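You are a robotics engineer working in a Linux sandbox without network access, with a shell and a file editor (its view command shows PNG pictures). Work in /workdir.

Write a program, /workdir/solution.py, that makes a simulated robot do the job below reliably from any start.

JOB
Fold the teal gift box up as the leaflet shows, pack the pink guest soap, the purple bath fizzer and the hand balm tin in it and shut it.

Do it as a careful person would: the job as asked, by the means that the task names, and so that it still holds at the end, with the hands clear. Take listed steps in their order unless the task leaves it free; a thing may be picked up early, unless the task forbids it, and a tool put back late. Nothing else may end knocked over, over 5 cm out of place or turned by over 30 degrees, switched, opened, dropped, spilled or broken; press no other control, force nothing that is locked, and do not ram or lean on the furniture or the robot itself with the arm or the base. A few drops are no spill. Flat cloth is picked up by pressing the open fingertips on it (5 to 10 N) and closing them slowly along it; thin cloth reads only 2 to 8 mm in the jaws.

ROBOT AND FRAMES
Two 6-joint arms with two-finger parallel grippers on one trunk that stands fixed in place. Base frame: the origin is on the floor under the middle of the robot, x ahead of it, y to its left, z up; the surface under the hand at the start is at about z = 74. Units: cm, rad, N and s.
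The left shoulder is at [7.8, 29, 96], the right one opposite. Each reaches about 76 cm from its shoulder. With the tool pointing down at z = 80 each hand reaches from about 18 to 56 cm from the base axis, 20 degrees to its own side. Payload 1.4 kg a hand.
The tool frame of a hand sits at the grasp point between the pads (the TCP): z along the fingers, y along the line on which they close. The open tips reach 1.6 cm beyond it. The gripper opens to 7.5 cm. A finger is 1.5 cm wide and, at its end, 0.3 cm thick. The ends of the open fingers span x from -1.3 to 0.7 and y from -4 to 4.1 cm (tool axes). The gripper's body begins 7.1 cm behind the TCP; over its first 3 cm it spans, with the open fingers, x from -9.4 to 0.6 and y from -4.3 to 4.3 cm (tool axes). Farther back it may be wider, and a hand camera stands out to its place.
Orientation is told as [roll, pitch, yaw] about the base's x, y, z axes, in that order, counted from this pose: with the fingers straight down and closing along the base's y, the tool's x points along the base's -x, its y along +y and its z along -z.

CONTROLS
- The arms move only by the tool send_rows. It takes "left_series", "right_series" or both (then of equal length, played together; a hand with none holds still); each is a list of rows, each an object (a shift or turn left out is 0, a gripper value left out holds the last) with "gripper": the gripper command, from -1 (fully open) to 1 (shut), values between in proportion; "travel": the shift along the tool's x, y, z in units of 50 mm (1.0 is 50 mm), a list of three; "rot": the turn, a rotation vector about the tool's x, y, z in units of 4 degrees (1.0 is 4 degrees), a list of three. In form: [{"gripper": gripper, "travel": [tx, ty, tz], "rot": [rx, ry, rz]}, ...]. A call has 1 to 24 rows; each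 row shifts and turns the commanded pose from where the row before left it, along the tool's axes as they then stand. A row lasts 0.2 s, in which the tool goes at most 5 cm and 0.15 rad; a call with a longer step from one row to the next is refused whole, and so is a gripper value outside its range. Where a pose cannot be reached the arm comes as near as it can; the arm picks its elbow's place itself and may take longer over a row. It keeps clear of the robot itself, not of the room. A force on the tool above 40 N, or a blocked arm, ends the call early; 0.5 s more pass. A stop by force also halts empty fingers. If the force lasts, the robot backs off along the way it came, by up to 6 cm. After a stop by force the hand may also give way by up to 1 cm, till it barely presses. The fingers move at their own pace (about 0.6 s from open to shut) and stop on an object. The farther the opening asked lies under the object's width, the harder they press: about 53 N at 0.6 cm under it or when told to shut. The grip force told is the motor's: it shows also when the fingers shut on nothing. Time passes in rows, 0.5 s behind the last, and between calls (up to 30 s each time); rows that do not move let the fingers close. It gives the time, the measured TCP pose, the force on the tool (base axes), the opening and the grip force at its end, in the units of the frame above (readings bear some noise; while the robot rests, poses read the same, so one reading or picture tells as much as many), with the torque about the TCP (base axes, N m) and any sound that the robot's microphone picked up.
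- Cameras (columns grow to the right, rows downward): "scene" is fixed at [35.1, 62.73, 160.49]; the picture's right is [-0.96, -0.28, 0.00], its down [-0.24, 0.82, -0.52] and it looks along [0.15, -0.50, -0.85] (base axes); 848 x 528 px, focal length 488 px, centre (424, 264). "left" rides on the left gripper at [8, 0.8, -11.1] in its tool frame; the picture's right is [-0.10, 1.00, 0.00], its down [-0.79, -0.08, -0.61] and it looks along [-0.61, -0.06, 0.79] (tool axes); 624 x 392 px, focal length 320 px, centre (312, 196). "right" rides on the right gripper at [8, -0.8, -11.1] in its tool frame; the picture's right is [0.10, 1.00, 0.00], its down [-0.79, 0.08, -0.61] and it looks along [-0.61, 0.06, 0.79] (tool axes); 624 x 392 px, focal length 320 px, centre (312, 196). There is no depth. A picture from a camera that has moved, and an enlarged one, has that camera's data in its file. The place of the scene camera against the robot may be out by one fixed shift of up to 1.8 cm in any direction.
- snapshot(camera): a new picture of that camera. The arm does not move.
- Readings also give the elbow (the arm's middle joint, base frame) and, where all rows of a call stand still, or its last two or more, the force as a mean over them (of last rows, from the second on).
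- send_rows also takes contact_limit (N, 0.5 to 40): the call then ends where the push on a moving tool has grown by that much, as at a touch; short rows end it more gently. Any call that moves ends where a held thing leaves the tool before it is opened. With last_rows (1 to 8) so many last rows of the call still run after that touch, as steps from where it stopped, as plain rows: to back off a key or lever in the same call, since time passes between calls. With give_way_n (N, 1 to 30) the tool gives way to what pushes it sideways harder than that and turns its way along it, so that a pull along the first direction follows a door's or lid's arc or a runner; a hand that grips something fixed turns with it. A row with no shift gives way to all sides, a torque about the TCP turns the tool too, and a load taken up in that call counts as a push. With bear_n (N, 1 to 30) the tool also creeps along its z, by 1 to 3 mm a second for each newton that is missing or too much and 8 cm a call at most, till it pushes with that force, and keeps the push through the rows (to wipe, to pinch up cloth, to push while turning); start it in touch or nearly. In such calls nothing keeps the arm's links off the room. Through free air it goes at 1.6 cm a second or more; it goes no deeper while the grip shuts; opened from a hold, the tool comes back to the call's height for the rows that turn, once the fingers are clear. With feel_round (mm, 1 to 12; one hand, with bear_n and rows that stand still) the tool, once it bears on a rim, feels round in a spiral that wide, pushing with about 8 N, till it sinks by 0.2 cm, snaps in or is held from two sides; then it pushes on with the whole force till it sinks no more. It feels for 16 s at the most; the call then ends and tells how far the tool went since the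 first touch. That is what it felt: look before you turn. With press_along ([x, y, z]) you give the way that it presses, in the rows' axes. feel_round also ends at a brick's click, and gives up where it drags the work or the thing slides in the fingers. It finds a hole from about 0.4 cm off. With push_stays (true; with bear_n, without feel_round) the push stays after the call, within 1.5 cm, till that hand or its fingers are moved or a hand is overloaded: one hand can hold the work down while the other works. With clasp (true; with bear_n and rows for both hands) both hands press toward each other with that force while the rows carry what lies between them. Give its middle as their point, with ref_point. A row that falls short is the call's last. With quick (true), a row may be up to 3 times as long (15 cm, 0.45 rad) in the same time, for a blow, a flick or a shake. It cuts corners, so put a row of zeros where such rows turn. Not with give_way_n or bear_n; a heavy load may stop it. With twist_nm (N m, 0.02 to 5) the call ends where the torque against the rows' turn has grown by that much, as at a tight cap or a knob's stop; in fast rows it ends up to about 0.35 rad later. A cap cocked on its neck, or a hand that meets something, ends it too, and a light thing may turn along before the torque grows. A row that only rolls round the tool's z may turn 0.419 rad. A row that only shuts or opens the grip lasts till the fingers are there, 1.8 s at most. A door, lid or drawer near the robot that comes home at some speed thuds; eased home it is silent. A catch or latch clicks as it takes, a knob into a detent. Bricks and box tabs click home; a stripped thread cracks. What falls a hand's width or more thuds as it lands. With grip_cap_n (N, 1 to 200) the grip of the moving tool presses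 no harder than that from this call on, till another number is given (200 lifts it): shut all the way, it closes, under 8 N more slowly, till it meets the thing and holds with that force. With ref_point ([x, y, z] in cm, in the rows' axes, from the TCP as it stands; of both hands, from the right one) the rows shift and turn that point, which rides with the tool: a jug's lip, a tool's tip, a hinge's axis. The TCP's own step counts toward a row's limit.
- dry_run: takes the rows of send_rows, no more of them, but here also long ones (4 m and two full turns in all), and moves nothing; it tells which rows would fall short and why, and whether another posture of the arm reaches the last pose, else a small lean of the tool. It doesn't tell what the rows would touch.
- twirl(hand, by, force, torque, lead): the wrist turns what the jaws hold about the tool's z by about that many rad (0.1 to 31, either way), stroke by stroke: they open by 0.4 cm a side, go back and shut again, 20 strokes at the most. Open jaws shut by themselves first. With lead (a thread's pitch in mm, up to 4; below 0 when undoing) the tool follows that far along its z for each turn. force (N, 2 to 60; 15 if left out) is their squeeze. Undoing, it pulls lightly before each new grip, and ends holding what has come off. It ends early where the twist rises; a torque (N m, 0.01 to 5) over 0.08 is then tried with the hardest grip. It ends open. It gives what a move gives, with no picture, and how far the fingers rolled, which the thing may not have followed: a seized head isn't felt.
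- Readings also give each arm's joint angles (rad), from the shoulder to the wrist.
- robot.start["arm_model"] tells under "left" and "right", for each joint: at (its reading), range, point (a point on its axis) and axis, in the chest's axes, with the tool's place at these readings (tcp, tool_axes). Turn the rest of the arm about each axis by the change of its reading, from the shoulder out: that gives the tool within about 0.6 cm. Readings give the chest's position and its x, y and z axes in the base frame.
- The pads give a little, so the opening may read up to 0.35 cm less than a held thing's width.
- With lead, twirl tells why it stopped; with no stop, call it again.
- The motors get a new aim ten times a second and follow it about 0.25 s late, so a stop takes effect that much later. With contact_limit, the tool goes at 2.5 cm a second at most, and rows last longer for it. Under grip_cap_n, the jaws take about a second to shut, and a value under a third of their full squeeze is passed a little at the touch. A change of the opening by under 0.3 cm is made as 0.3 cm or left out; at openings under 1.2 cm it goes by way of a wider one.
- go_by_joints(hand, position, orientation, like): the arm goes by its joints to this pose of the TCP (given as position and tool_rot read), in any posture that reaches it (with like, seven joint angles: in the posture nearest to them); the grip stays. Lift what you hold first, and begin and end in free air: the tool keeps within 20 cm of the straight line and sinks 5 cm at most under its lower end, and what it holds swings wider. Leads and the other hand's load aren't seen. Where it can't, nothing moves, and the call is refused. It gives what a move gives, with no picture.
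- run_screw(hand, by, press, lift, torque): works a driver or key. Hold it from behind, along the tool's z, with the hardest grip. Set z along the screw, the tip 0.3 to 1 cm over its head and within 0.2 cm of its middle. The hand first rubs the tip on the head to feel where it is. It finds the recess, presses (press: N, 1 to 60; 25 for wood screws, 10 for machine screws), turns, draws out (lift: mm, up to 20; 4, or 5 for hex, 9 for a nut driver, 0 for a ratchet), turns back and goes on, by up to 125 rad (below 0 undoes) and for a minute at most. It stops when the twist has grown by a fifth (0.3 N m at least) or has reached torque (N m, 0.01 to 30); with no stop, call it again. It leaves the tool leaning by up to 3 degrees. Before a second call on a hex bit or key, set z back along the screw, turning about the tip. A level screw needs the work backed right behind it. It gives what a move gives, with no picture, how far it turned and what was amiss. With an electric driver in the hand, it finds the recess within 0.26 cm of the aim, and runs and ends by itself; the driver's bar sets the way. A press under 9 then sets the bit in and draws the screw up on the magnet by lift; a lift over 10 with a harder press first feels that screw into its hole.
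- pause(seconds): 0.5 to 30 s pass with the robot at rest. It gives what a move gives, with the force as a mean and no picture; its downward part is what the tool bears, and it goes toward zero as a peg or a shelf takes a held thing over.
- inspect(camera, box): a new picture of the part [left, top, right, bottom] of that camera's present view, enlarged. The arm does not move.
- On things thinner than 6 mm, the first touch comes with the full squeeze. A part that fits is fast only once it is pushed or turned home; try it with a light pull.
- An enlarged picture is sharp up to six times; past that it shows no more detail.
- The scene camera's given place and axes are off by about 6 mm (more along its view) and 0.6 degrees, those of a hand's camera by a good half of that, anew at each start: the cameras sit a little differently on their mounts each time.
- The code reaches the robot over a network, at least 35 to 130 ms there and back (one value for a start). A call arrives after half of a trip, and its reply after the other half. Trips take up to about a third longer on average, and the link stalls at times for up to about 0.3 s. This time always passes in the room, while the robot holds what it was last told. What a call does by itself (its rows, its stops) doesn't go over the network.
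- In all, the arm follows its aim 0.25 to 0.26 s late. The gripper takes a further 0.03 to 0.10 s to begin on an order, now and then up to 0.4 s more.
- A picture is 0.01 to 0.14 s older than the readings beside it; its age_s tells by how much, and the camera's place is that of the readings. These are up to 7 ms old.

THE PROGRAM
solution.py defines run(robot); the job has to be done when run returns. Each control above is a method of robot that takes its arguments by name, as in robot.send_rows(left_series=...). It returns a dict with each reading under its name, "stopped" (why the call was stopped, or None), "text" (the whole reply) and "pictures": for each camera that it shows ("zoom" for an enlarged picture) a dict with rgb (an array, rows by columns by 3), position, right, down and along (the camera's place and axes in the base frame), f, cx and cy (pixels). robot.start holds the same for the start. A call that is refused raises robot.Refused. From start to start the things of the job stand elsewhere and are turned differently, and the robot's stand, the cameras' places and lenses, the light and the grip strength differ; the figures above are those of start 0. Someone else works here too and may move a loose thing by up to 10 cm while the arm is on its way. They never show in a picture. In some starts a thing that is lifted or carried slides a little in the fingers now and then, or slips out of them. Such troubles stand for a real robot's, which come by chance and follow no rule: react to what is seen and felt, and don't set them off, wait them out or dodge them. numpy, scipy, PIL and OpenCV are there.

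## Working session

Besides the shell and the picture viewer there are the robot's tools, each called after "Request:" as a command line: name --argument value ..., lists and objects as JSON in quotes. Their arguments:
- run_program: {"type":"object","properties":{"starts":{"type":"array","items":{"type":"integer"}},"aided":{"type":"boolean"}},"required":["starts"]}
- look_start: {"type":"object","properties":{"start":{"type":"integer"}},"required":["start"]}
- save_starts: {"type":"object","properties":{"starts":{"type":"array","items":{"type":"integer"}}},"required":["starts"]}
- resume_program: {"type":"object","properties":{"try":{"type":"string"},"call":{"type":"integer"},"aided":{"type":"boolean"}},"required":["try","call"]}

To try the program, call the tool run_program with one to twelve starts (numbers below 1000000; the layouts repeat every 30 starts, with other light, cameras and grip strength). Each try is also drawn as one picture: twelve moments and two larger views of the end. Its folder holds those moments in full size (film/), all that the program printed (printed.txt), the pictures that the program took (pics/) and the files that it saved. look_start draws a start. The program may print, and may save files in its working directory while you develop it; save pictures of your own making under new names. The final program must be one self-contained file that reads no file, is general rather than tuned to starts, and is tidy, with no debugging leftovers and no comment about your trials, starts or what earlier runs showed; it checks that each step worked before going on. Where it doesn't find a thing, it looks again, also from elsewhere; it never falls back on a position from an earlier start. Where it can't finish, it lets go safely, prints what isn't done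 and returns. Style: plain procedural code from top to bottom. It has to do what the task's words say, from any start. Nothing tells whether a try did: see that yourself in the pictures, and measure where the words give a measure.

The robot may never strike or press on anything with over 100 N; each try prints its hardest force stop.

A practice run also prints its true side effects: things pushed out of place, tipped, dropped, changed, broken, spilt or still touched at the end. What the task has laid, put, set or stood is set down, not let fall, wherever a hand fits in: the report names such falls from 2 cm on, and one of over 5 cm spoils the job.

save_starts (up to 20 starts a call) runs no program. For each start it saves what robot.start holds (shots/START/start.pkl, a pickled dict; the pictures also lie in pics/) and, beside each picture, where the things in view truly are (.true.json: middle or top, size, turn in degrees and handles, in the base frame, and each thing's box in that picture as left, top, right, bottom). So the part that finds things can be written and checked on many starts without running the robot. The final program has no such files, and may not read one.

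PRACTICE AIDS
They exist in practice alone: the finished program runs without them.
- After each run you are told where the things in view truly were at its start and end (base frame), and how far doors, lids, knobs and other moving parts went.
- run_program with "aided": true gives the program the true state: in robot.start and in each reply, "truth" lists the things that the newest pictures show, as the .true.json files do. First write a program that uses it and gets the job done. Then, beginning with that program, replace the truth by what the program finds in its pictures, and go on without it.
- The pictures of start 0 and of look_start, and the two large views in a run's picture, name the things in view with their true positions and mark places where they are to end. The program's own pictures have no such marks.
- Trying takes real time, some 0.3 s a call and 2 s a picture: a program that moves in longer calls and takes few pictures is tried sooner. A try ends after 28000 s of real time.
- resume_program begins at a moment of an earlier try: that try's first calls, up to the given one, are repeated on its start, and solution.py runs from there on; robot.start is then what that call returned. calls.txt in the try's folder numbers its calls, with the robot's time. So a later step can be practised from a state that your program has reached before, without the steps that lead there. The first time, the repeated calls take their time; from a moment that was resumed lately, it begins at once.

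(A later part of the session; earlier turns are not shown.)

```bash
        ways = np.einsum("nij,pkj->npki", boxes[:, :3, :3], PUSH_WAYS[:, ::5]) + boxes[:, None, None, :3, 3]
        far = np.min([np.linalg.norm(ways[..., :2] - s, axis=-1) for s in SHOULDER.values()], axis=0)
        able = ((on_table(rig, ways) > 2) & (on_grid(room, ways) > 1.5) & (ways[..., 0] > 25) & (far < (62, 55))).all(-1)
        old, push = np.nonzero(able)
        boxes, firsts = boxes[old] @ PUSH_MOVES[push], push if firsts is None else firsts[old]
        left = np.maximum(misplacement(boxes, goal), 0.6)
        costs = costs[old] + 0.6 + 0.08 * left
        keep = np.argsort(costs + 2 * left)[:3000]
        boxes, firsts, left, costs = boxes[keep], firsts[keep], left[keep], costs[keep] + 4 * hazard(boxes[keep])
        np.minimum.at(best, firsts, costs + 2 * left)
        keep = np.argsort(costs + 2 * left)[:250]
        boxes, firsts, costs = boxes[keep], firsts[keep], costs[keep]
    return np.argsort(best)[:np.isfinite(best).sum()]


def push_once(rig, goal):
    for push in rank_pushes(rig, goal)[:25]:
        points = apply(rig["box"], PUSH_WAYS[push]) - 0.15 * UP
        plan = plan_stroke(rig, points, (8, 22, 34, 45))
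        if plan:
            stroke(rig, *plan, points, 2.5, 2.3)
            rig["box"] = rig["box"] @ PUSH_MOVES[push]
            return
    raise RuntimeError("no edge of the blank can be reached")


def push_blank(rig, goal):
    for count in range(20):
        if misplacement(rig["box"], goal) < 1 + 0.02 * count:
            return
        carry_out(rig, "pushing the blank", lambda: push_once(rig, goal), {})
    raise RuntimeError("the blank didn't come to its place")
E
cat > src/h_things.py <<'E'


# ---------------------------------------------------------------- the things to pack

def ring(radius):
    return [radius * heading(angle)[:2] for angle in range(0, 360, 20)]


def solid(outline, heights):
    return np.array([(*point, z) for point in outline for z in heights])


# shape: the part that has the thing's colour; size: its length and width; slot: its place in the box
THINGS = {"soap": {"shape": solid(both_halves([(3.8, -2.4), (3.8, 2.4)]), (1.2, 2.4)), "size": (7.8, 5.0), "slot": (0, 3.0)},
          "fizzer": {"shape": solid(ring(2.35), (0.6, 2.2)), "size": (4.8, 4.8), "slot": (-4.8, -2.6)},
          "tin": {"shape": solid(ring(2.15), (2.0,)), "size": (5.2, 5.2), "slot": (4.8, -2.6)}}


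def find_thing(rig, picture, name):
    """The thing's pose in a picture, and how many pixels bear it out; None if it doesn't show."""
    masks, shape = colour_masks(picture, rig["wood"][picture["hand"]]), THINGS[name]["shape"]
    own = cv2.morphologyEx(masks[name].astype(np.uint8), cv2.MORPH_CLOSE, np.ones((3, 3), np.uint8))
    if name == "soap":
        own[cv2.dilate(masks["fizzer"].astype(np.uint8), np.ones((11, 11), np.uint8)) > 0] = 0
    votes = np.where(own > 0, 1, -1 * (masks["table"] | masks["card"])).astype(np.int8)
    above, seen = from_above(picture, picture["pose"], own.astype(np.float32), 2.0)
    above = cv2.blur(above * (seen & (GROUND[..., 0] < 76) & (on_table(rig, GROUND) > -2)), (13, 13))
    if above.max() < 0.08:
        return None

    def covering(x):
        return silhouette(picture, [apply(flat_pose(*x), shape)])

    def score(x):
        return cv2.sumElems(votes * covering(x).view(np.int8))[0]

    at = GROUND[np.unravel_index(above.argmax(), above.shape)][:2]
    yaws = range(0, 180, 30) if name == "soap" else [0]
    x, best = max((climb(score, (*at, yaw), (1.2, 1.2, 16 * (name == "soap")), 5) for yaw in yaws), key=lambda fit: fit[1])
    return (flat_pose(*x), best) if best > max(60, 0.25 * covering(x).sum()) else None


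def find_things(rig, names):
    """Looks for things from one place after another, till each has been seen."""
    missing = set(names)
    for hand, x, y in (("right", 26, -24), ("right", 38, -8), ("right", 40, -30), ("left", 38, 12), ("left", 28, 34)):
        make_room(rig, hand, y)
        transit(rig, {hand: lookout(x, y)})
        picture = take(rig, hand)
        for name in THINGS:
            found = find_thing(rig, picture, name)
            if found:
                rig["things"][name] = found[0]
                missing.discard(name)
        if not missing:
            return
    raise RuntimeError(f"not found: {', '.join(sorted(missing))}")


def gap_to_things(rig, name, points):
    """The least distance of points from the things other than the named one."""
    gaps = [np.inf]
    for other_name, T in rig["things"].items():
        if other_name != name:
            local, half = np.abs(apply(inv(T), points)[:, :2]), np.array(THINGS[other_name]["size"]) / 2
            radius = 0.5 if other_name == "soap" else half[0]
            gaps.append(np.linalg.norm(np.maximum(local - half + radius, 0), axis=1).min() - radius)
    return min(gaps)


def fingers_fit(rig, name, T, width):
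    """Whether the fingers, opened so far, are clear of the other things and of the box's walls."""
    points = apply(T, [(x, s * (width / 2 + 0.3), z) for s in (-1, 1) for x, z in ((0.6, 1.6), (0.6, -1), (-2.5, -1))])
    poses = panel_poses(rig["folds"])
    walls = np.concatenate([apply(rig["box"] @ P, RIM["at"][RIM["panel"] == k]) for k, P in enumerate(poses.values())])
    walls = walls[(walls[:, 2] > TABLE + 1.5), None, :2]
    return gap_to_things(rig, name, points) > 0.5 and np.linalg.norm(walls - points[:, :2], axis=-1).min(initial=9) > 0.6


def grasps(rig, name, leans):
    """The right hand's poses that can take a thing, the handiest first."""
    thing = rig["things"][name]
    easy = 180 + bearing(thing[:2, 3] - SHOULDER["right"]) / 2
    faces = yaw_of(thing) + np.array([0, 180]) if name == "soap" else easy + np.arange(-100, 101, 20)
    for lean in leans:
        for face in sorted(faces, key=lambda f: abs(wrap(f - easy))):
            T = tool_at(thing[:3, 3] + (0.6 + lean / 150) * UP - lean / 80 * heading(face), aim(face, lean, face + 180))
            if fingers_fit(rig, name, T, 7.5) and fits(rig, "right", T) and reaches(rig, "right", raised(T, 7)):
                yield T


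def plan_carry(rig, name, places, leans):
    """The hand's poses for taking a thing and for setting it down on the first of the places that will do, or None."""
    thing, (length, width) = rig["things"][name], THINGS[name]["size"]
    outline = solid(both_halves([(length / 2, v * width / 2) for v in (-1, 0, 1)]) + [(0, width / 2), (0, -width / 2)]
                    if name == "soap" else ring(width / 2), (0,))
    for _, T in zip(range(4), grasps(rig, name, leans)):
        for at, face in places:
            move = pose(None, at - thing[:3, 3]) @ about(thing[:3, 3], UP * np.radians(face - yaw_of(T)))
            if (gap_to_things(rig, name, apply(move @ thing, outline)) > 0.5 and fingers_fit(rig, name, move @ T, width + 1)
                    and fits(rig, "right", move @ T) and reaches(rig, "right", raised(move @ T, 7))):
                return T, move @ T
    return None


def draw_nearer(rig, name):
    """Slides a thing that can't be taken where it lies, with the fingertips on its top."""
    at = rig["things"][name][:3, 3]
    best = bearing(np.array([40, -26]) - at[:2])
    for length in (10, 6):
        for direction in best + np.array([0, -25, 25, -50, 50, -80, 80, -120, 120]):
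            way = at + np.linspace(0, length, 4)[:, None] * heading(direction)
            if gap_to_things(rig, name, way[1:]) > THINGS[name]["size"][0] / 2 + 0.5 and on_table(rig, way[-1]) > 5:
                points = way + 0.7 * heading(direction) + THINGS[name]["shape"][:, 2].max() * UP
                plan = plan_stroke(rig, points, (8, 25, 40, 52, 62))
                if plan:
                    stroke(rig, *plan, points, 4, 2.5)
                    return
    raise RuntimeError(f"the {name} can't be reached")


def carry(rig, name, places, leans, height):
    """Tries once to take a thing to one of the places. Ends early where it first has to be drawn nearer or has moved."""
    hand, width = "right", THINGS[name]["size"][1]
    plan = plan_carry(rig, name, places, leans)
    if not plan:
        draw_nearer(rig, name)
        return
    rig["tip"][hand] = TIP
    make_room(rig, hand, max(T[1, 3] for T in plan))
    transit(rig, {hand: plain(raised(plan[0], 5), 7.5)})
    found = find_thing(rig, take(rig, hand), name)
    if not found or np.linalg.norm(found[0][:2, 3] - rig["things"][name][:2, 3]) > 2.5:
        return
    rig["things"][name] = found[0]
    plan = plan_carry(rig, name, places, leans)
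    if not plan:
        return
    A, B = plan
    glide(rig, {hand: [plain(raised(A, 3.5)), plain(A)]}, 1.5)
    if abs(grip(rig, hand, 0, grip_cap_n=15) - width + 0.1) > 0.6:
        raise RuntimeError(f"the {name} isn't in the fingers")
    glide(rig, {hand: [plain(raised(A, height)), plain(raised(B, height))]}, 2.5)
    glide(rig, {hand: [plain(B), (B, -1.5 * UP, None)]}, 1.3)
    grip(rig, hand, width + 1)
    glide(rig, {hand: [plain(raised(B, height + 1))]}, 2)


def move_thing(rig, name, arrived, places, leans, height):
    """Carries a thing until it is seen to have arrived."""
    for _ in range(7):
        if arrived(rig["things"][name]):
            return
        try:
            carry(rig, name, places(), leans, height)
        except RuntimeError as error:
            print(f"Trouble with the {name}: {error}.")
            stand_clear(rig)
        find_things(rig, [name])
    raise RuntimeError(f"the {name} didn't get to its place")


def free_spots(rig, name):
    """Places on the right of the table where a thing is out of the way and easy to take, the best first."""
    spots = GROUND[::4, ::4].reshape(-1, 3)
    spots = spots[(spots[:, 1] < -29) & (spots[:, 0] > 31) & (on_table(rig, spots) > 6) & (on_grid(rig["room"], spots) > 6)
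                  & (np.linalg.norm(spots[:, :2] - SHOULDER["right"], axis=1) < 53)]
    spots = [spot for spot in spots if gap_to_things(rig, name, spot[None]) > THINGS[name]["size"][0] / 2 + 2.2]
    return [(spot, 180) for spot in sorted(spots, key=lambda s: abs(s[1] + 37) + 0.1 * abs(s[0] - 36))[:25]]


def clear_table(rig):
    """Sets the things aside, the nearest first, to make room for folding."""
    def aside(T):
        return T[1, 3] < -28.5 and (T[1, 3] < -32 or not free_spots(rig, name) or free_spots(rig, name)[0][0][1] > -34)

    find_things(rig, THINGS)
    for name in sorted(THINGS, key=lambda n: np.linalg.norm(rig["things"][n][:2, 3] - SHOULDER["right"])):
        move_thing(rig, name, aside, lambda: free_spots(rig, name), (12, 0, 22, 31, 39), 3.5)


def in_box(rig, T):
    return (np.abs(apply(inv(rig["box"]), T[:3, 3])[:2]) < (7.5, 6)).all()


def slots(rig, name):
    """Places in the box, from the thing's own outward."""
    own = np.array(THINGS[name]["slot"])
    reach = (8.2 - THINGS[name]["size"][0] / 2) * np.linspace(-1, 1, 7)
    spots = sorted([own] + [np.array([u, v]) for u in reach for v in (-3, -1, 1, 3.6)], key=lambda s: np.linalg.norm(s - own))
    return [(apply(rig["box"], (*spot, THICK)), yaw_of(rig["box"]) + 180) for spot in spots]


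def pack(rig):
    find_things(rig, THINGS)
    for name in THINGS:
        move_thing(rig, name, lambda T: in_box(rig, T), lambda: slots(rig, name), (15, 5, 22), 7)
    look(rig, {})
E
cat > src/i_fold.py <<'E'


# ---------------------------------------------------------------- handling the card

ANY = (-180, 180)


def way(rig, hand, point, rot, push=NO_PUSH, width=None, tip=None):
    """A waypoint from the fingertip's place, the tool's axes and the force in the box frame."""
    return rig["box"] @ tool_at(point, rot, rig["tip"][hand] if tip is None else tip), rig["box"][:3, :3] @ push, width


def tip_now(rig, hand):
    return apply(inv(rig["box"]) @ actual(rig, hand), rig["tip"][hand])


def spoke(out, angle):
    """Direction of a panel that has turned up from the direction `out`, and the direction in which it turns on."""
    c, s = heading(angle)[:2]
    return out * c + UP * s, UP * c - out * s


def leaning_out(rig, hand, point, rot, tip):
    """The tool's axes in the box frame, leant away from the shoulder as far as it takes to reach the point."""
    away = bearing(apply(rig["box"], point)[:2] - SHOULDER[hand]) - yaw_of(rig["box"])
    for lean in range(0, 28, 3):
        if reaches(rig, hand, rig["box"] @ tool_at(point, swing(rot, lean, away), tip)):
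            return swing(rot, lean, away)
    return rot


def hold_down(rig, hand, at, rot, force):
    point = np.array([*at, 0.3])
    rig["tip"][hand] = low_corner(rot)
    rot = leaning_out(rig, hand, point, rot, rig["tip"][hand])
    transit(rig, {hand: way(rig, hand, point + 1.5 * UP, rot, width=0)})
    glide(rig, {hand: [way(rig, hand, point, rot), way(rig, hand, point, rot, -force * UP)]}, 0.8)
    if abs(tip_now(rig, hand)[2] - 0.3) > 1.2:
        raise RuntimeError("the card isn't held down")


def arc(rig, hand, centre, out, radius, rot, angles, forces):
    """Waypoints on which a fingertip pushes a panel round its crease."""
    path = []
    for t in np.linspace(0, 1, int(abs(angles[1] - angles[0]) / 12) + 2)[1:]:
        along, onward = spoke(out, np.interp(t, (0, 1), angles))
        path.append(way(rig, hand, centre + along * radius - onward * THICK / 2, rot, onward * np.interp(t, (0, 1), forces)))
    return path


def catch_edge(rig, hand, edge, out, rot, width, push):
    """Sets the inside of one open finger against an edge of the card. Gives the fingertip's place."""
    rig["tip"][hand] = low_corner(rot, width / 2 * np.sign(rot[:, 1] @ out))
    flat = edge[2] < 1.4
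    start = edge + 1.8 * out - (edge[2] + 0.17 if flat else 0.9) * UP
    transit(rig, {hand: way(rig, hand, start + 1.8 * UP, rot, width=width)})
    if not flat:
        glide(rig, {hand: [way(rig, hand, start, rot), way(rig, hand, start - 1.8 * out, rot)]}, 1)
        return tip_now(rig, hand)
    glide(rig, {hand: [way(rig, hand, start, rot), way(rig, hand, start, rot, -3 * UP)]}, 1)
    down = tip_now(rig, hand)
    past = np.r_[(edge - 1.2 * out)[:2], down[2]]
    weight = -2.5 * UP * (on_table(rig, apply(rig["box"], edge)) > 0)
    glide(rig, {hand: [way(rig, hand, down, rot, weight - 2 * out), way(rig, hand, past, rot, weight - 2.5 * out)]}, 0.8)
    glide(rig, {hand: [way(rig, hand, tip_now(rig, hand), rot, 0.6 * weight - push * out)]}, 0.8)
    if abs((tip_now(rig, hand) - edge) @ out) > 1.2:
        raise RuntimeError("the finger missed the card's edge")
    return tip_now(rig, hand)


def raise_panel(rig, hand, name, crease, length, rot, width, push, radius):
    """Takes a panel by its free edge and turns it up. Gives a point of its crease, its direction when flat, and the tool's axes."""
    out, begin = cross(PANELS[name]["axis"], UP) * -1, max(rig["folds"][name], 0)
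    centre = np.array([*crease, THICK / 2])
    side = np.sign(rot[:, 1] @ out)
    rot = leaning_out(rig, hand, centre + (length + 1.8) * out, rot, low_corner(rot, width / 2 * side))
    if begin < 20:
        centre, begin = catch_edge(rig, hand, centre + length * out, out, rot, width, push) - length * out, 0
    else:
        catch_edge(rig, hand, centre + length * spoke(out, min(begin, 80))[0], out, rot, width, push)
    path = []
    for angle in (5, 10, 15, 20, 20, 30, 35, 35, 50, 60, 70, 80):
        along, onward = spoke(out, angle)
        late = np.clip((angle - 35) / 45, 0, 1)
        opening = width + late * (2.5 - width)
        force = onward * push / 5 * min(0.3 + angle / 4, 4.5 - late) - along * push * np.clip((60 - angle) / 40, 0, 1)
        tip = low_corner(rot, opening / 2 * side)
        if angle >= min(begin, 80):
            path.append(way(rig, hand, centre + along * (length + late * (radius - length)), rot, force, opening, tip))
    glide(rig, {hand: path}, 0.6)
    rig["tip"][hand] = tip
    return np.r_[centre[:2], 0.2], out, rot


def pinch_pose(folds, name, point, into, camera):
    """Tool pose in the box frame that has a panel between its fingers. `point`, the fingers' direction
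    `into` and the side that the camera is on are given on the flat blank."""
    z = heading(into)
    x = cross(UP, z) * np.sign(cross(UP, z)[:2] @ camera)
    return panel_poses(folds)[name] @ pose(np.stack([x, cross(z, x), z], axis=1), (*point, THICK / 2))


def pinch(rig, hand, T, force):
    rig["tip"][hand] = TIP
    transit(rig, {hand: plain(backed(T, 4), 4.5)})
    glide(rig, {hand: [plain(T)]}, 1.5)
    if not 0.1 < grip(rig, hand, 0, grip_cap_n=force) < 0.7:
        raise RuntimeError("the card isn't in the fingers")


def pinch_side(rig, hand, side, lean=28):
    """Takes a side wall. Gives the tool's pose in the box frame."""
    name = "side" + "+-"[side < 0]
    held = pinch_pose({**rig["folds"], name: 89}, name, (14.4 * side, 2), 90 + side * (90 + lean * SIDE[hand]), (0, SIDE[hand]))
    pinch(rig, hand, rig["box"] @ held, 25)
    return held


def drag_once(rig, goal):
    y = (rig["box"][1, 3], goal[1, 3])
    hand = "left" if sum(y) > 0 else "right"
    make_room(rig, hand, min(y) if hand == "left" else max(y))
    held = pinch_side(rig, hand, -1, 20 + rig["folds"]["floor"] / 2)
    try:
        glide(rig, {hand: [plain(blend(rig["box"], goal, t) @ held) for t in np.linspace(0, 1, 5)]}, 1.2)
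    finally:
        now = actual(rig, hand) @ inv(held)
        rig["box"] = flat_pose(*now[:2, 3], yaw_of(now))
    let_go(rig, hand)


def drag_box(rig, goal):
    """Draws the box by its near side wall till it is at its place."""
    for _ in range(4):
        if misplacement(rig["box"], goal) < 0.8:
            return
        carry_out(rig, "moving the box", lambda: drag_once(rig, goal), {})
    raise RuntimeError("the box didn't come to its place")


def break_crease(rig, name, holder, at, rot, side):
    """Holds a panel down and tips the rest of the box up, so that the panel's edge stays a little off the table."""
    hand = other(holder)
    hold_down(rig, holder, at, rot, 16)
    held = pinch_side(rig, hand, side)
    angles = np.r_[np.linspace(0, 37, 5), 37, 37, np.linspace(37, 0, 5)]
    glide(rig, {hand: [(rig["box"] @ hinge(name, -a) @ held, 0.8 * UP * (k < 7), None) for k, a in enumerate(angles)]})
    let_go(rig, hand)


# ---------------------------------------------------------------- the leaflet's steps

def tip_blank(rig, side):
    """Holds one side wall down and lifts the blank's other edge, which starts that wall's crease."""
    hand = "left" if side < 0 else "right"
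    out, face = heading(90 + 90 * side), 180 + 90 * side
    hold_down(rig, other(hand), (11.5 * side, side), aim(face + 180, 20, face), 12)
    edge, rot = np.array([-14.9 * side, -2 * side, THICK / 2]), swing(aim(face, 27.5 + 2.5 * side, face + 180), 8, 90 - 90 * side)
    rot = leaning_out(rig, hand, edge + 1.8 * out, rot, low_corner(rot, 3.75 * np.sign(rot[:, 1] @ out)))
    centre = catch_edge(rig, hand, edge, out, rot, 7.5, 4.5) - 24.55 * out
    path = []
    for angle, lift in ((1, 0.5), (5, 0.8), (15, 1.2), (30, 1.2), (30, 1.2), (30, 1.2), (15, 0.6), (4, 0)):
        along, onward = spoke(out, angle)
        path.append(way(rig, hand, centre + 24.55 * along, rot, lift * onward - 4.5 * along))
    glide(rig, {hand: path}, 1.1)
    glide(rig, {hand: [way(rig, hand, tip_now(rig, hand) + 1.5 * out, rot)]}, 1)


def fold_side(rig, side):
    """Turns a side wall up and presses it far over, so that it springs back to upright."""
    if side < 0:
        hand, rot, width = "right", swing(aim(270, 30, 90), 15, 0), 4
        hold_down(rig, "left", (3, 2), swing(aim(90, 35, 270), 20, 180), 20)
    else:
        hand, rot, width = "left", swing(aim(90, 25, 270), 10, 180), 7
        hold_down(rig, "right", (-2, 1), swing(aim(270, 20, 90), 30, 0), 20)
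    centre, out, rot = raise_panel(rig, hand, "side" + "+-"[side < 0], (9.65 * side, 3 * side), 5.25, rot, width, 5, 4.1)
    glide(rig, {hand: arc(rig, hand, centre, out, 4.2, rot, (70, 138), (0, 5))}, 1)
    for force in (12, 17, 21, 25, 29):
        offset = tip_now(rig, hand) - centre
        angle = bearing((offset @ out, offset[2])) % 360
        if angle > 158:
            break
        along, onward = spoke(out, angle + 5)
        glide(rig, {hand: [way(rig, hand, centre + 4.3 * along, rot, force * unit(onward - 0.3 * UP))]}, 0.8)
    glide(rig, {hand: arc(rig, hand, centre, out, 4.3, rot, (150, 140), (3, 3))
                + arc(rig, hand, centre, out, 4.3, rot, (140, 75), (2, 0))}, 1)


def fold_ear(rig, side, end):
    """Twists an ear far inward, so that it springs back to square."""
    hand, wall = "left" if end > 0 else "right", "side" + "+-"[side < 0]
    name = ("back" if end > 0 else "front") + " ear" + wall[-1]

    def held(angle, wall_angle=88):
        point, into = ((14.85, 12.1 * end), 180 + 6 * end) if side > 0 else ((-14.4, 10.9 * end), 0)
        return rig["box"] @ pinch_pose({wall: wall_angle, name: angle}, name, point, into, (0, end * side))

    hold_down(rig, other(hand), (3, -16.7 * end), aim(180 + 90 * end, 35, 180 - 90 * end), 12)
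    now = held(rig["folds"][name], rig["folds"][wall])
    for begin in rig["folds"][name] + np.arange(0, 80, 4):
        if best_joints(rig, hand, backed(pose(held(begin)[:3, :3], now[:3, 3]), 2))[1] < 0.3:
            break
    pinch(rig, hand, pose(held(begin)[:3, :3], now[:3, 3]), 20)
    glide(rig, {hand: [plain(held(a)) for a in np.r_[np.arange(begin, 160, 14), 160, 160, np.linspace(160, 90, 6)]]}, 1.5)
    let_go(rig, hand, 2.5)


def fold_front(rig):
    """Raises the front wall, rolls its top over the ears and pinches the inner wall against it."""
    hand, folds, rot = "right", rig["folds"], swing(aim(180, 25, 90), 8, 0)

    def on_inner(front, v, gap):
        point = apply(panel_poses({**folds, "front": front})["inner"], (-2, v, -gap))
        return np.r_[point[:2], max(point[2], 0.3)]

    hold_down(rig, "left", (2, 2), aim(90, 40, 270), 22)
    rig["tip"][hand] = TIP
    transit(rig, {hand: way(rig, hand, on_inner(folds["front"], -19.3, 2) + (0, -2.5, 2), rot, width=0)})
    glide(rig, {hand: [way(rig, hand, on_inner(folds["front"], -19.3, 2) + (0, -2.5, 0), rot),
                       way(rig, hand, on_inner(folds["front"], -17.4, 1.5), rot)]
                + [way(rig, hand, on_inner(a, -17.4, 0), rot, 2 * spoke(heading(270), a)[1])
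                   for a in np.linspace(min(folds["front"] + 8, 75), 80, 8)]}, 1)
    up, rot = tip_now(rig, hand), aim(180, 14, 0)
    glide(rig, {hand: [way(rig, hand, up, rot, 2 * heading(90))]}, 1)
    rig["tip"][hand] = low_corner(rot, 4)
    glide(rig, {hand: [way(rig, hand, up + 0.3 * heading(90), rot, 2 * heading(90), 7.5)]}, 0.6)
    begin = min(80 + folds["top"] + folds["inner"], 150)
    glide(rig, {hand: arc(rig, hand, np.array([-2, -8.15, 5.43]), heading(270), 3.8, rot, (begin, 160), (4.5, 7.5))}, 1)
    retreat(rig, "left", 12)
    path = []
    for angle, force in ((-10, 8), (5, 9), (20, 9), (35, 9), (50, 9), (65, 9), (72, 5), (72, 0)):
        v, z = (3.5 + max(angle, 0) / 90) * heading(-angle)[:2] + (-7.3, 5.5)
        width = v + 8.3 + np.interp(angle, (0, 30), (1, 0))
        path.append(way(rig, hand, (-2.4, v, z), rot, -force * UP, width, low_corner(rot, width / 2)))
    for first in (0, 3, 6):
        rig["tip"][hand] = low_corner(rot, path[first:first + 3][-1][2] / 2)
        glide(rig, {hand: path[first:first + 3]}, 0.5, grip_cap_n=55)
    down = tip_now(rig, hand)
    rig["tip"][hand] = low_corner(rot)
    glide(rig, {hand: [way(rig, hand, (down[0], -7.8, down[2]), rot, width=0)] * 3})
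    if not 0.5 < grip(rig, hand, 0) < 1.3:
        raise RuntimeError("the inner wall didn't come down")
    let_go(rig, hand, 2.5)


def seat_tabs(rig):
    """Takes the double wall lightly and pushes it down till the inner wall's tabs click."""
    hand, rot = "right", aim(180, 14, 0)
    rig["tip"][hand] = low_corner(rot)
    transit(rig, {hand: way(rig, hand, (-1, -7.8, 7), rot, width=3.5)})
    for u in (-1, 3, -4):
        glide(rig, {hand: [way(rig, hand, (u, -7.8, 4), rot), way(rig, hand, (u, -7.8, 1.9), rot)]}, 1.2)
        grip(rig, hand, 0, grip_cap_n=14)
        for force in (12, 16, 20):
            if rig["clicks"] < 2 and tip_now(rig, hand)[2] > 0.8:
                glide(rig, {hand: [way(rig, hand, (u, -7.8, 1.3), rot, -force * UP)] * 2}, 0.8)
        glide(rig, {hand: [plain(actual(rig, hand))]})
        grip(rig, hand, 3.5)
        if rig["clicks"] >= 2:
            return
    raise RuntimeError("the tabs didn't click")


def fold_back(rig):
    """Holds the lid down and tips the tray up against the back wall; the tray then stays hanging."""
    hand, rot, path = "right", aim(180, 30, 90), []
    hold_down(rig, "left", (0, 16), aim(90, 35, 270), 20)
    rig["tip"][hand] = TIP
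    for angle, lift, push, radius in [(0, 0, 0, 19), (0, 0, 0, 16.9), (0, 0.5, 5, 16.9), (0, 0.5, 5, 16.9)] + [
            (a, 1.7, 5, 16.9) for a in (5, 15, 30, 45, 60, 75, 92, 92, 92)] + [(70, 0.5, 3, 16.9), (50, 0, 2, 16.9), (48, 0, 0, 19)]:
        along, onward = spoke(heading(270), angle + 11.6)
        path.append(way(rig, hand, PANELS["back"]["crease"] + radius * along, rot, lift * onward - push * along, 0))
    transit(rig, {hand: path[0]})
    glide(rig, {hand: path[1:]}, 1.3)
    retreat(rig, hand, 5)


def fold_lid_panel(rig, name):
    """Bends a wing or the flap of the lid. The flap keeps some spring, which later holds the lid shut."""
    if name == "wing-":
        hand, crease, rot, width = "right", (-9.2, 23.5), swing(aim(270, 30, 90), 15, 0), 4
        hold_down(rig, "left", (3, 27), swing(aim(90, 35, 270), 20, 180), 20)
    else:
        hand, width = "left", 7
        crease, rot = (((3, 28.8), swing(aim(180, 25, 270), 8, 0)) if name == "flap" else
                       ((9.2, 24.2), swing(aim(90, 36, 270), 12, 180)))
        hold_down(rig, "right", (-1, 19), aim(180, 32, 90), 22)
    centre, out, rot = raise_panel(rig, hand, name, crease, 4.4, rot, width, 6.5 if name == "flap" else 5.5, 3.1)
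    swings = ([((80, 125), (5, 7)), ((125, 125), (7, 7)), ((125, 55), (3, 0))] if name == "flap" else
              [((80, 138), (4, 6)), ((138, 176), (6, 9))] + [((176, 176), (10, 10))] * 3 + [((170, 150), (3, 3)), ((150, 80), (2, 0))])
    for angles, forces in swings:
        glide(rig, {hand: arc(rig, hand, centre, out, 3.2, rot, angles, forces)}, 1)


def set_tray_down(rig):
    """Rocks the hanging tray back onto its floor, which lifts the lid."""
    hand, angle = "right", rig["folds"]["floor"]
    held = pinch_side(rig, hand, -1, 35)
    glide(rig, {hand: [plain(rig["box"] @ hinge("back", a) @ held) for a in np.linspace(0, angle, 5)]}, 2)
    rig["folds"].update(floor=0, back=rig["folds"]["back"] + angle)
    let_go(rig, hand)


def shut_lid(rig):
    """The left hand brings the lid over; the right steadies the tray, then bends the flap in behind the front wall."""
    left, brace, right = aim(180, 45, 270), aim(180, 55, 90), aim(180, 25, 90)
    crease, top, back = PANELS["back"]["crease"], np.array([0, 8.15, 5.43]), heading(90)

    def on_lid(angle, force, outward=0.0):
        along, onward = spoke(back, 90 + angle)
        return way(rig, "left", top + 5.5 * along - 0.45 * onward, left, force * onward + outward * along)

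    def on_flap(angle, bend, force, below):
        edge = top + 15.3 * spoke(back, 90 + angle)[0] + 4.45 * spoke(back, 90 + angle + bend)[0]
        return way(rig, "right", edge - 0.45 * back - below * UP, right, force * back)

    rig["tip"] = {hand: TIP for hand in HANDS}
    transit(rig, {"left": way(rig, "left", (0, 31, 8), left, width=0), "right": way(rig, "right", (0, -7.4, 8), brace, width=0)})
    glide(rig, {"left": [way(rig, "left", (0, 25.3, 6.4), left)],
                "right": [way(rig, "right", (0, -7.4, 5.5), brace), way(rig, "right", (0, -7.4, 5.5), brace, back - 5 * UP)]}, 1.3)
    path = []
    for radius, angles, forces in ((18.3, (20, 55), (1, 1.3)), (16.5, (55, 68), (1.5, 1.5)), (14.5, (68, 78), (1.7, 1.7)),
                                   (12, (78, 88), (2, 2))):
        path += arc(rig, "left", crease, back, radius, left, angles, forces)
    glide(rig, {"left": path}, 1.5)
    glide(rig, {"left": [on_lid(10, 3, -1), on_lid(30, 3.5, -1), on_lid(45, 4), on_lid(62, 4.3)]}, 0.8)
    glide(rig, {"right": [way(rig, "right", (0, -8, 6), brace), way(rig, "right", (0, -14, 6), aim(180, 45, 90)),
                          on_flap(62, 20, 0, 3.5), on_flap(62, 53, 0, 1)]}, 1.5)
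    for angle, bend, force, below in ((62, 75, 3, 1), (62, 95, 4.5, 1), (63, 112, 5, 1), (67, 110, 5, 1),
                                      (72, 108, 5, 0.9), (76, 106, 5, 0), (80, 104, 4.5, -0.7)):
        glide(rig, {"right": [on_flap(angle, bend, force, below)], "left": [on_lid(angle, 4.3 + 0.3 * (angle - 62), 0.3 * force)]}, 0.8)
    glide(rig, {"right": [way(rig, "right", (0, -8, 8), right), way(rig, "right", (0, -12, 9), right)]}, 1.5)
    glide(rig, {"left": [on_lid(85, 10), on_lid(90, 14), on_lid(90, 14)]}, 0.8)
    glide(rig, {"left": [on_lid(90, 0), way(rig, "left", (0, 14, 16), left)]})
E
cat > src/j_main.py <<'E'


# ---------------------------------------------------------------- the job

def station(rig, name):
    """Where the box has to lie for a step, so that both hands reach their parts of it and it stays on the table."""
    if name == "sides":
        return flat_pose(max(41.5, edge_at(rig, 15) + 9), 10, 18)
    x = max(39.5, edge_at(rig, 0) + 8)
    if name == "front":
        return flat_pose(x, -7, np.interp(x - edge_at(rig, 16), (10, 15), (-19, -8)))
    if name == "lid":
        return flat_pose(x + 0.5, -8, min(6 + 2 * (x - 39.5), 15))
    return flat_pose(max(40, edge_at(rig, -8) + 11), -6, 3)


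def at_station(rig, name):
    return lambda: drag_box(rig, station(rig, name))


def get_bearings(rig):
    for attempt in range(3):
        try:
            pictures = survey(rig, spot_blank(rig, attempt))
            for x, y in ((40, -30), (26, -24)):
                transit(rig, {"right": lookout(x, y)})
                pictures.append(take(rig, "right"))
            map_table(rig, pictures)
            return
        except RuntimeError as error:
            print(f"Trouble with finding the blank: {error}.")
            stand_clear(rig)
    raise RuntimeError("the blank wasn't found")


def fold_sides(rig):
    look(rig, {})
    overhang = edge_at(rig, 2) > 31.5
    goal = station(rig, "sides") if overhang else flat_pose(max(42, edge_at(rig, 2) + 17.5), 10, 18)
    push_blank(rig, goal)
    for side in (1,) if overhang else (-1, 1):
        carry_out(rig, "starting a side's crease", lambda: tip_blank(rig, side), {})
    for side, s in ((-1, "-"), (1, "+")):
        carry_out(rig, "a side wall", lambda: fold_side(rig, side),
                  {"side" + s: (76, 88, 110), "front ear" + s: (-90, -39, 90), "back ear" + s: (-90, -39, 90)},
                  at_station(rig, "sides") if side > 0 else None)


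def fold_ears(rig):
    for side, end, place in ((1, 1, "sides"), (-1, -1, "sides"), (1, -1, "front"), (-1, 1, "front")):
        name = ("back" if end > 0 else "front") + " ear" + "+-"[side < 0]
        carry_out(rig, "an ear", lambda: fold_ear(rig, side, end), {name: (68, 82, 105)}, at_station(rig, place))


def fold_front_wall(rig):
    place = at_station(rig, "front")
    carry_out(rig, "starting the front crease", lambda: break_crease(rig, "front", "right", (1, -11.3), aim(270, 42, 90), -1), {}, place)
    rig["folds"]["front"] = 7
    goal = {"front": (78, 90, 102), "top": (50, 82, 120), "inner": (60, 98, 135)}
    carry_out(rig, "the front wall", lambda: fold_front(rig), goal, place)
    if rig["clicks"] < 2:
        carry_out(rig, "the tabs", lambda: seat_tabs(rig), goal, place)
    rig["folds"].update({"front": 90, "top": 82, "inner": 98, "side+": 90, "side-": 90, "front ear+": 90, "front ear-": 90})


def fold_lid(rig):
    place = at_station(rig, "front")
    for name, at, rot, side in (("flap", (0, 30.7), aim(90, 30, 270), -1),
                                ("wing+", (11.2, 24), swing(aim(90, 30, 270), 10, 180), -1),
                                ("wing-", (-11.2, 24), swing(aim(90, 25, 270), 10, 0), 1)):
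        carry_out(rig, "starting a crease of the lid", lambda: break_crease(rig, name, "left", at, rot, side), {}, place)
        rig["folds"][name] = 8
    carry_out(rig, "the back wall", lambda: fold_back(rig), {"floor": (18, 29, 50)}, place)
    carry_out(rig, "a wing", lambda: fold_lid_panel(rig, "wing-"), {"wing-": (85, 96, 125)}, place)
    place = at_station(rig, "lid")
    carry_out(rig, "a wing", lambda: fold_lid_panel(rig, "wing+"), {"wing+": (85, 96, 125)}, place)
    carry_out(rig, "the flap", lambda: fold_lid_panel(rig, "flap"), {"flap": (48, 67, 100)}, place)
    carry_out(rig, "setting the tray down", lambda: set_tray_down(rig), {"floor": (-5, 0, 6), "back": (15, 29, 55)}, at_station(rig, "end"))


def shut(rig):
    rig["folds"].update({"back ear+": 88, "back ear-": 88})
    carry_out(rig, "the lid", lambda: shut_lid(rig), {"back": (80, 89, 100), "lid": (82, 92, 105), "flap": (70, 86, 130)})


def run(robot):
    rig = connect(robot)
    stages = [("finding the blank", get_bearings), ("making room", clear_table), ("the side walls", fold_sides),
              ("the ears", fold_ears), ("the front wall", fold_front_wall), ("the lid's creases", fold_lid),
              ("packing", pack), ("shutting the box", shut)]
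    for done, (_, stage) in enumerate(stages):
        try:
            stage(rig)
        except (RuntimeError, robot.Refused) as error:
            stand_clear(rig)
            print(f"Stopped, since {error}. Not done: {', '.join(name for name, _ in stages[done:])}.")
            return
    print("The box is folded, packed and shut.")
E
cat > build.py <<'E'
import sys,glob
parts=[open(f).read() for f in sorted(glob.glob('/workdir/src/*.py'))]
opts=[a for a in sys.argv[1:] if '=' in a]
parts+=['\n'+'\n'.join(opts)+'\n']*bool(opts)+[open(f).read() for f in sys.argv[1:] if '=' not in f]
open('/workdir/solution.py','w').write(''.join(parts))
E
sed -i 's/& (red > -1.3),/\& (red > -0.8),/; s/"brown": blue < 0.16,/"brown": (blue < 0.16) \& (red > -1.0),/' src/c_vis.py; sed -i '/^ANY = /,+2d' src/i_fold.py; python3 build.py; wc solution.py; python3 -m pyflakes solution.py
```

```text
 1677 10512 80007 solution.py
python3.13: No module named pyflakes
```

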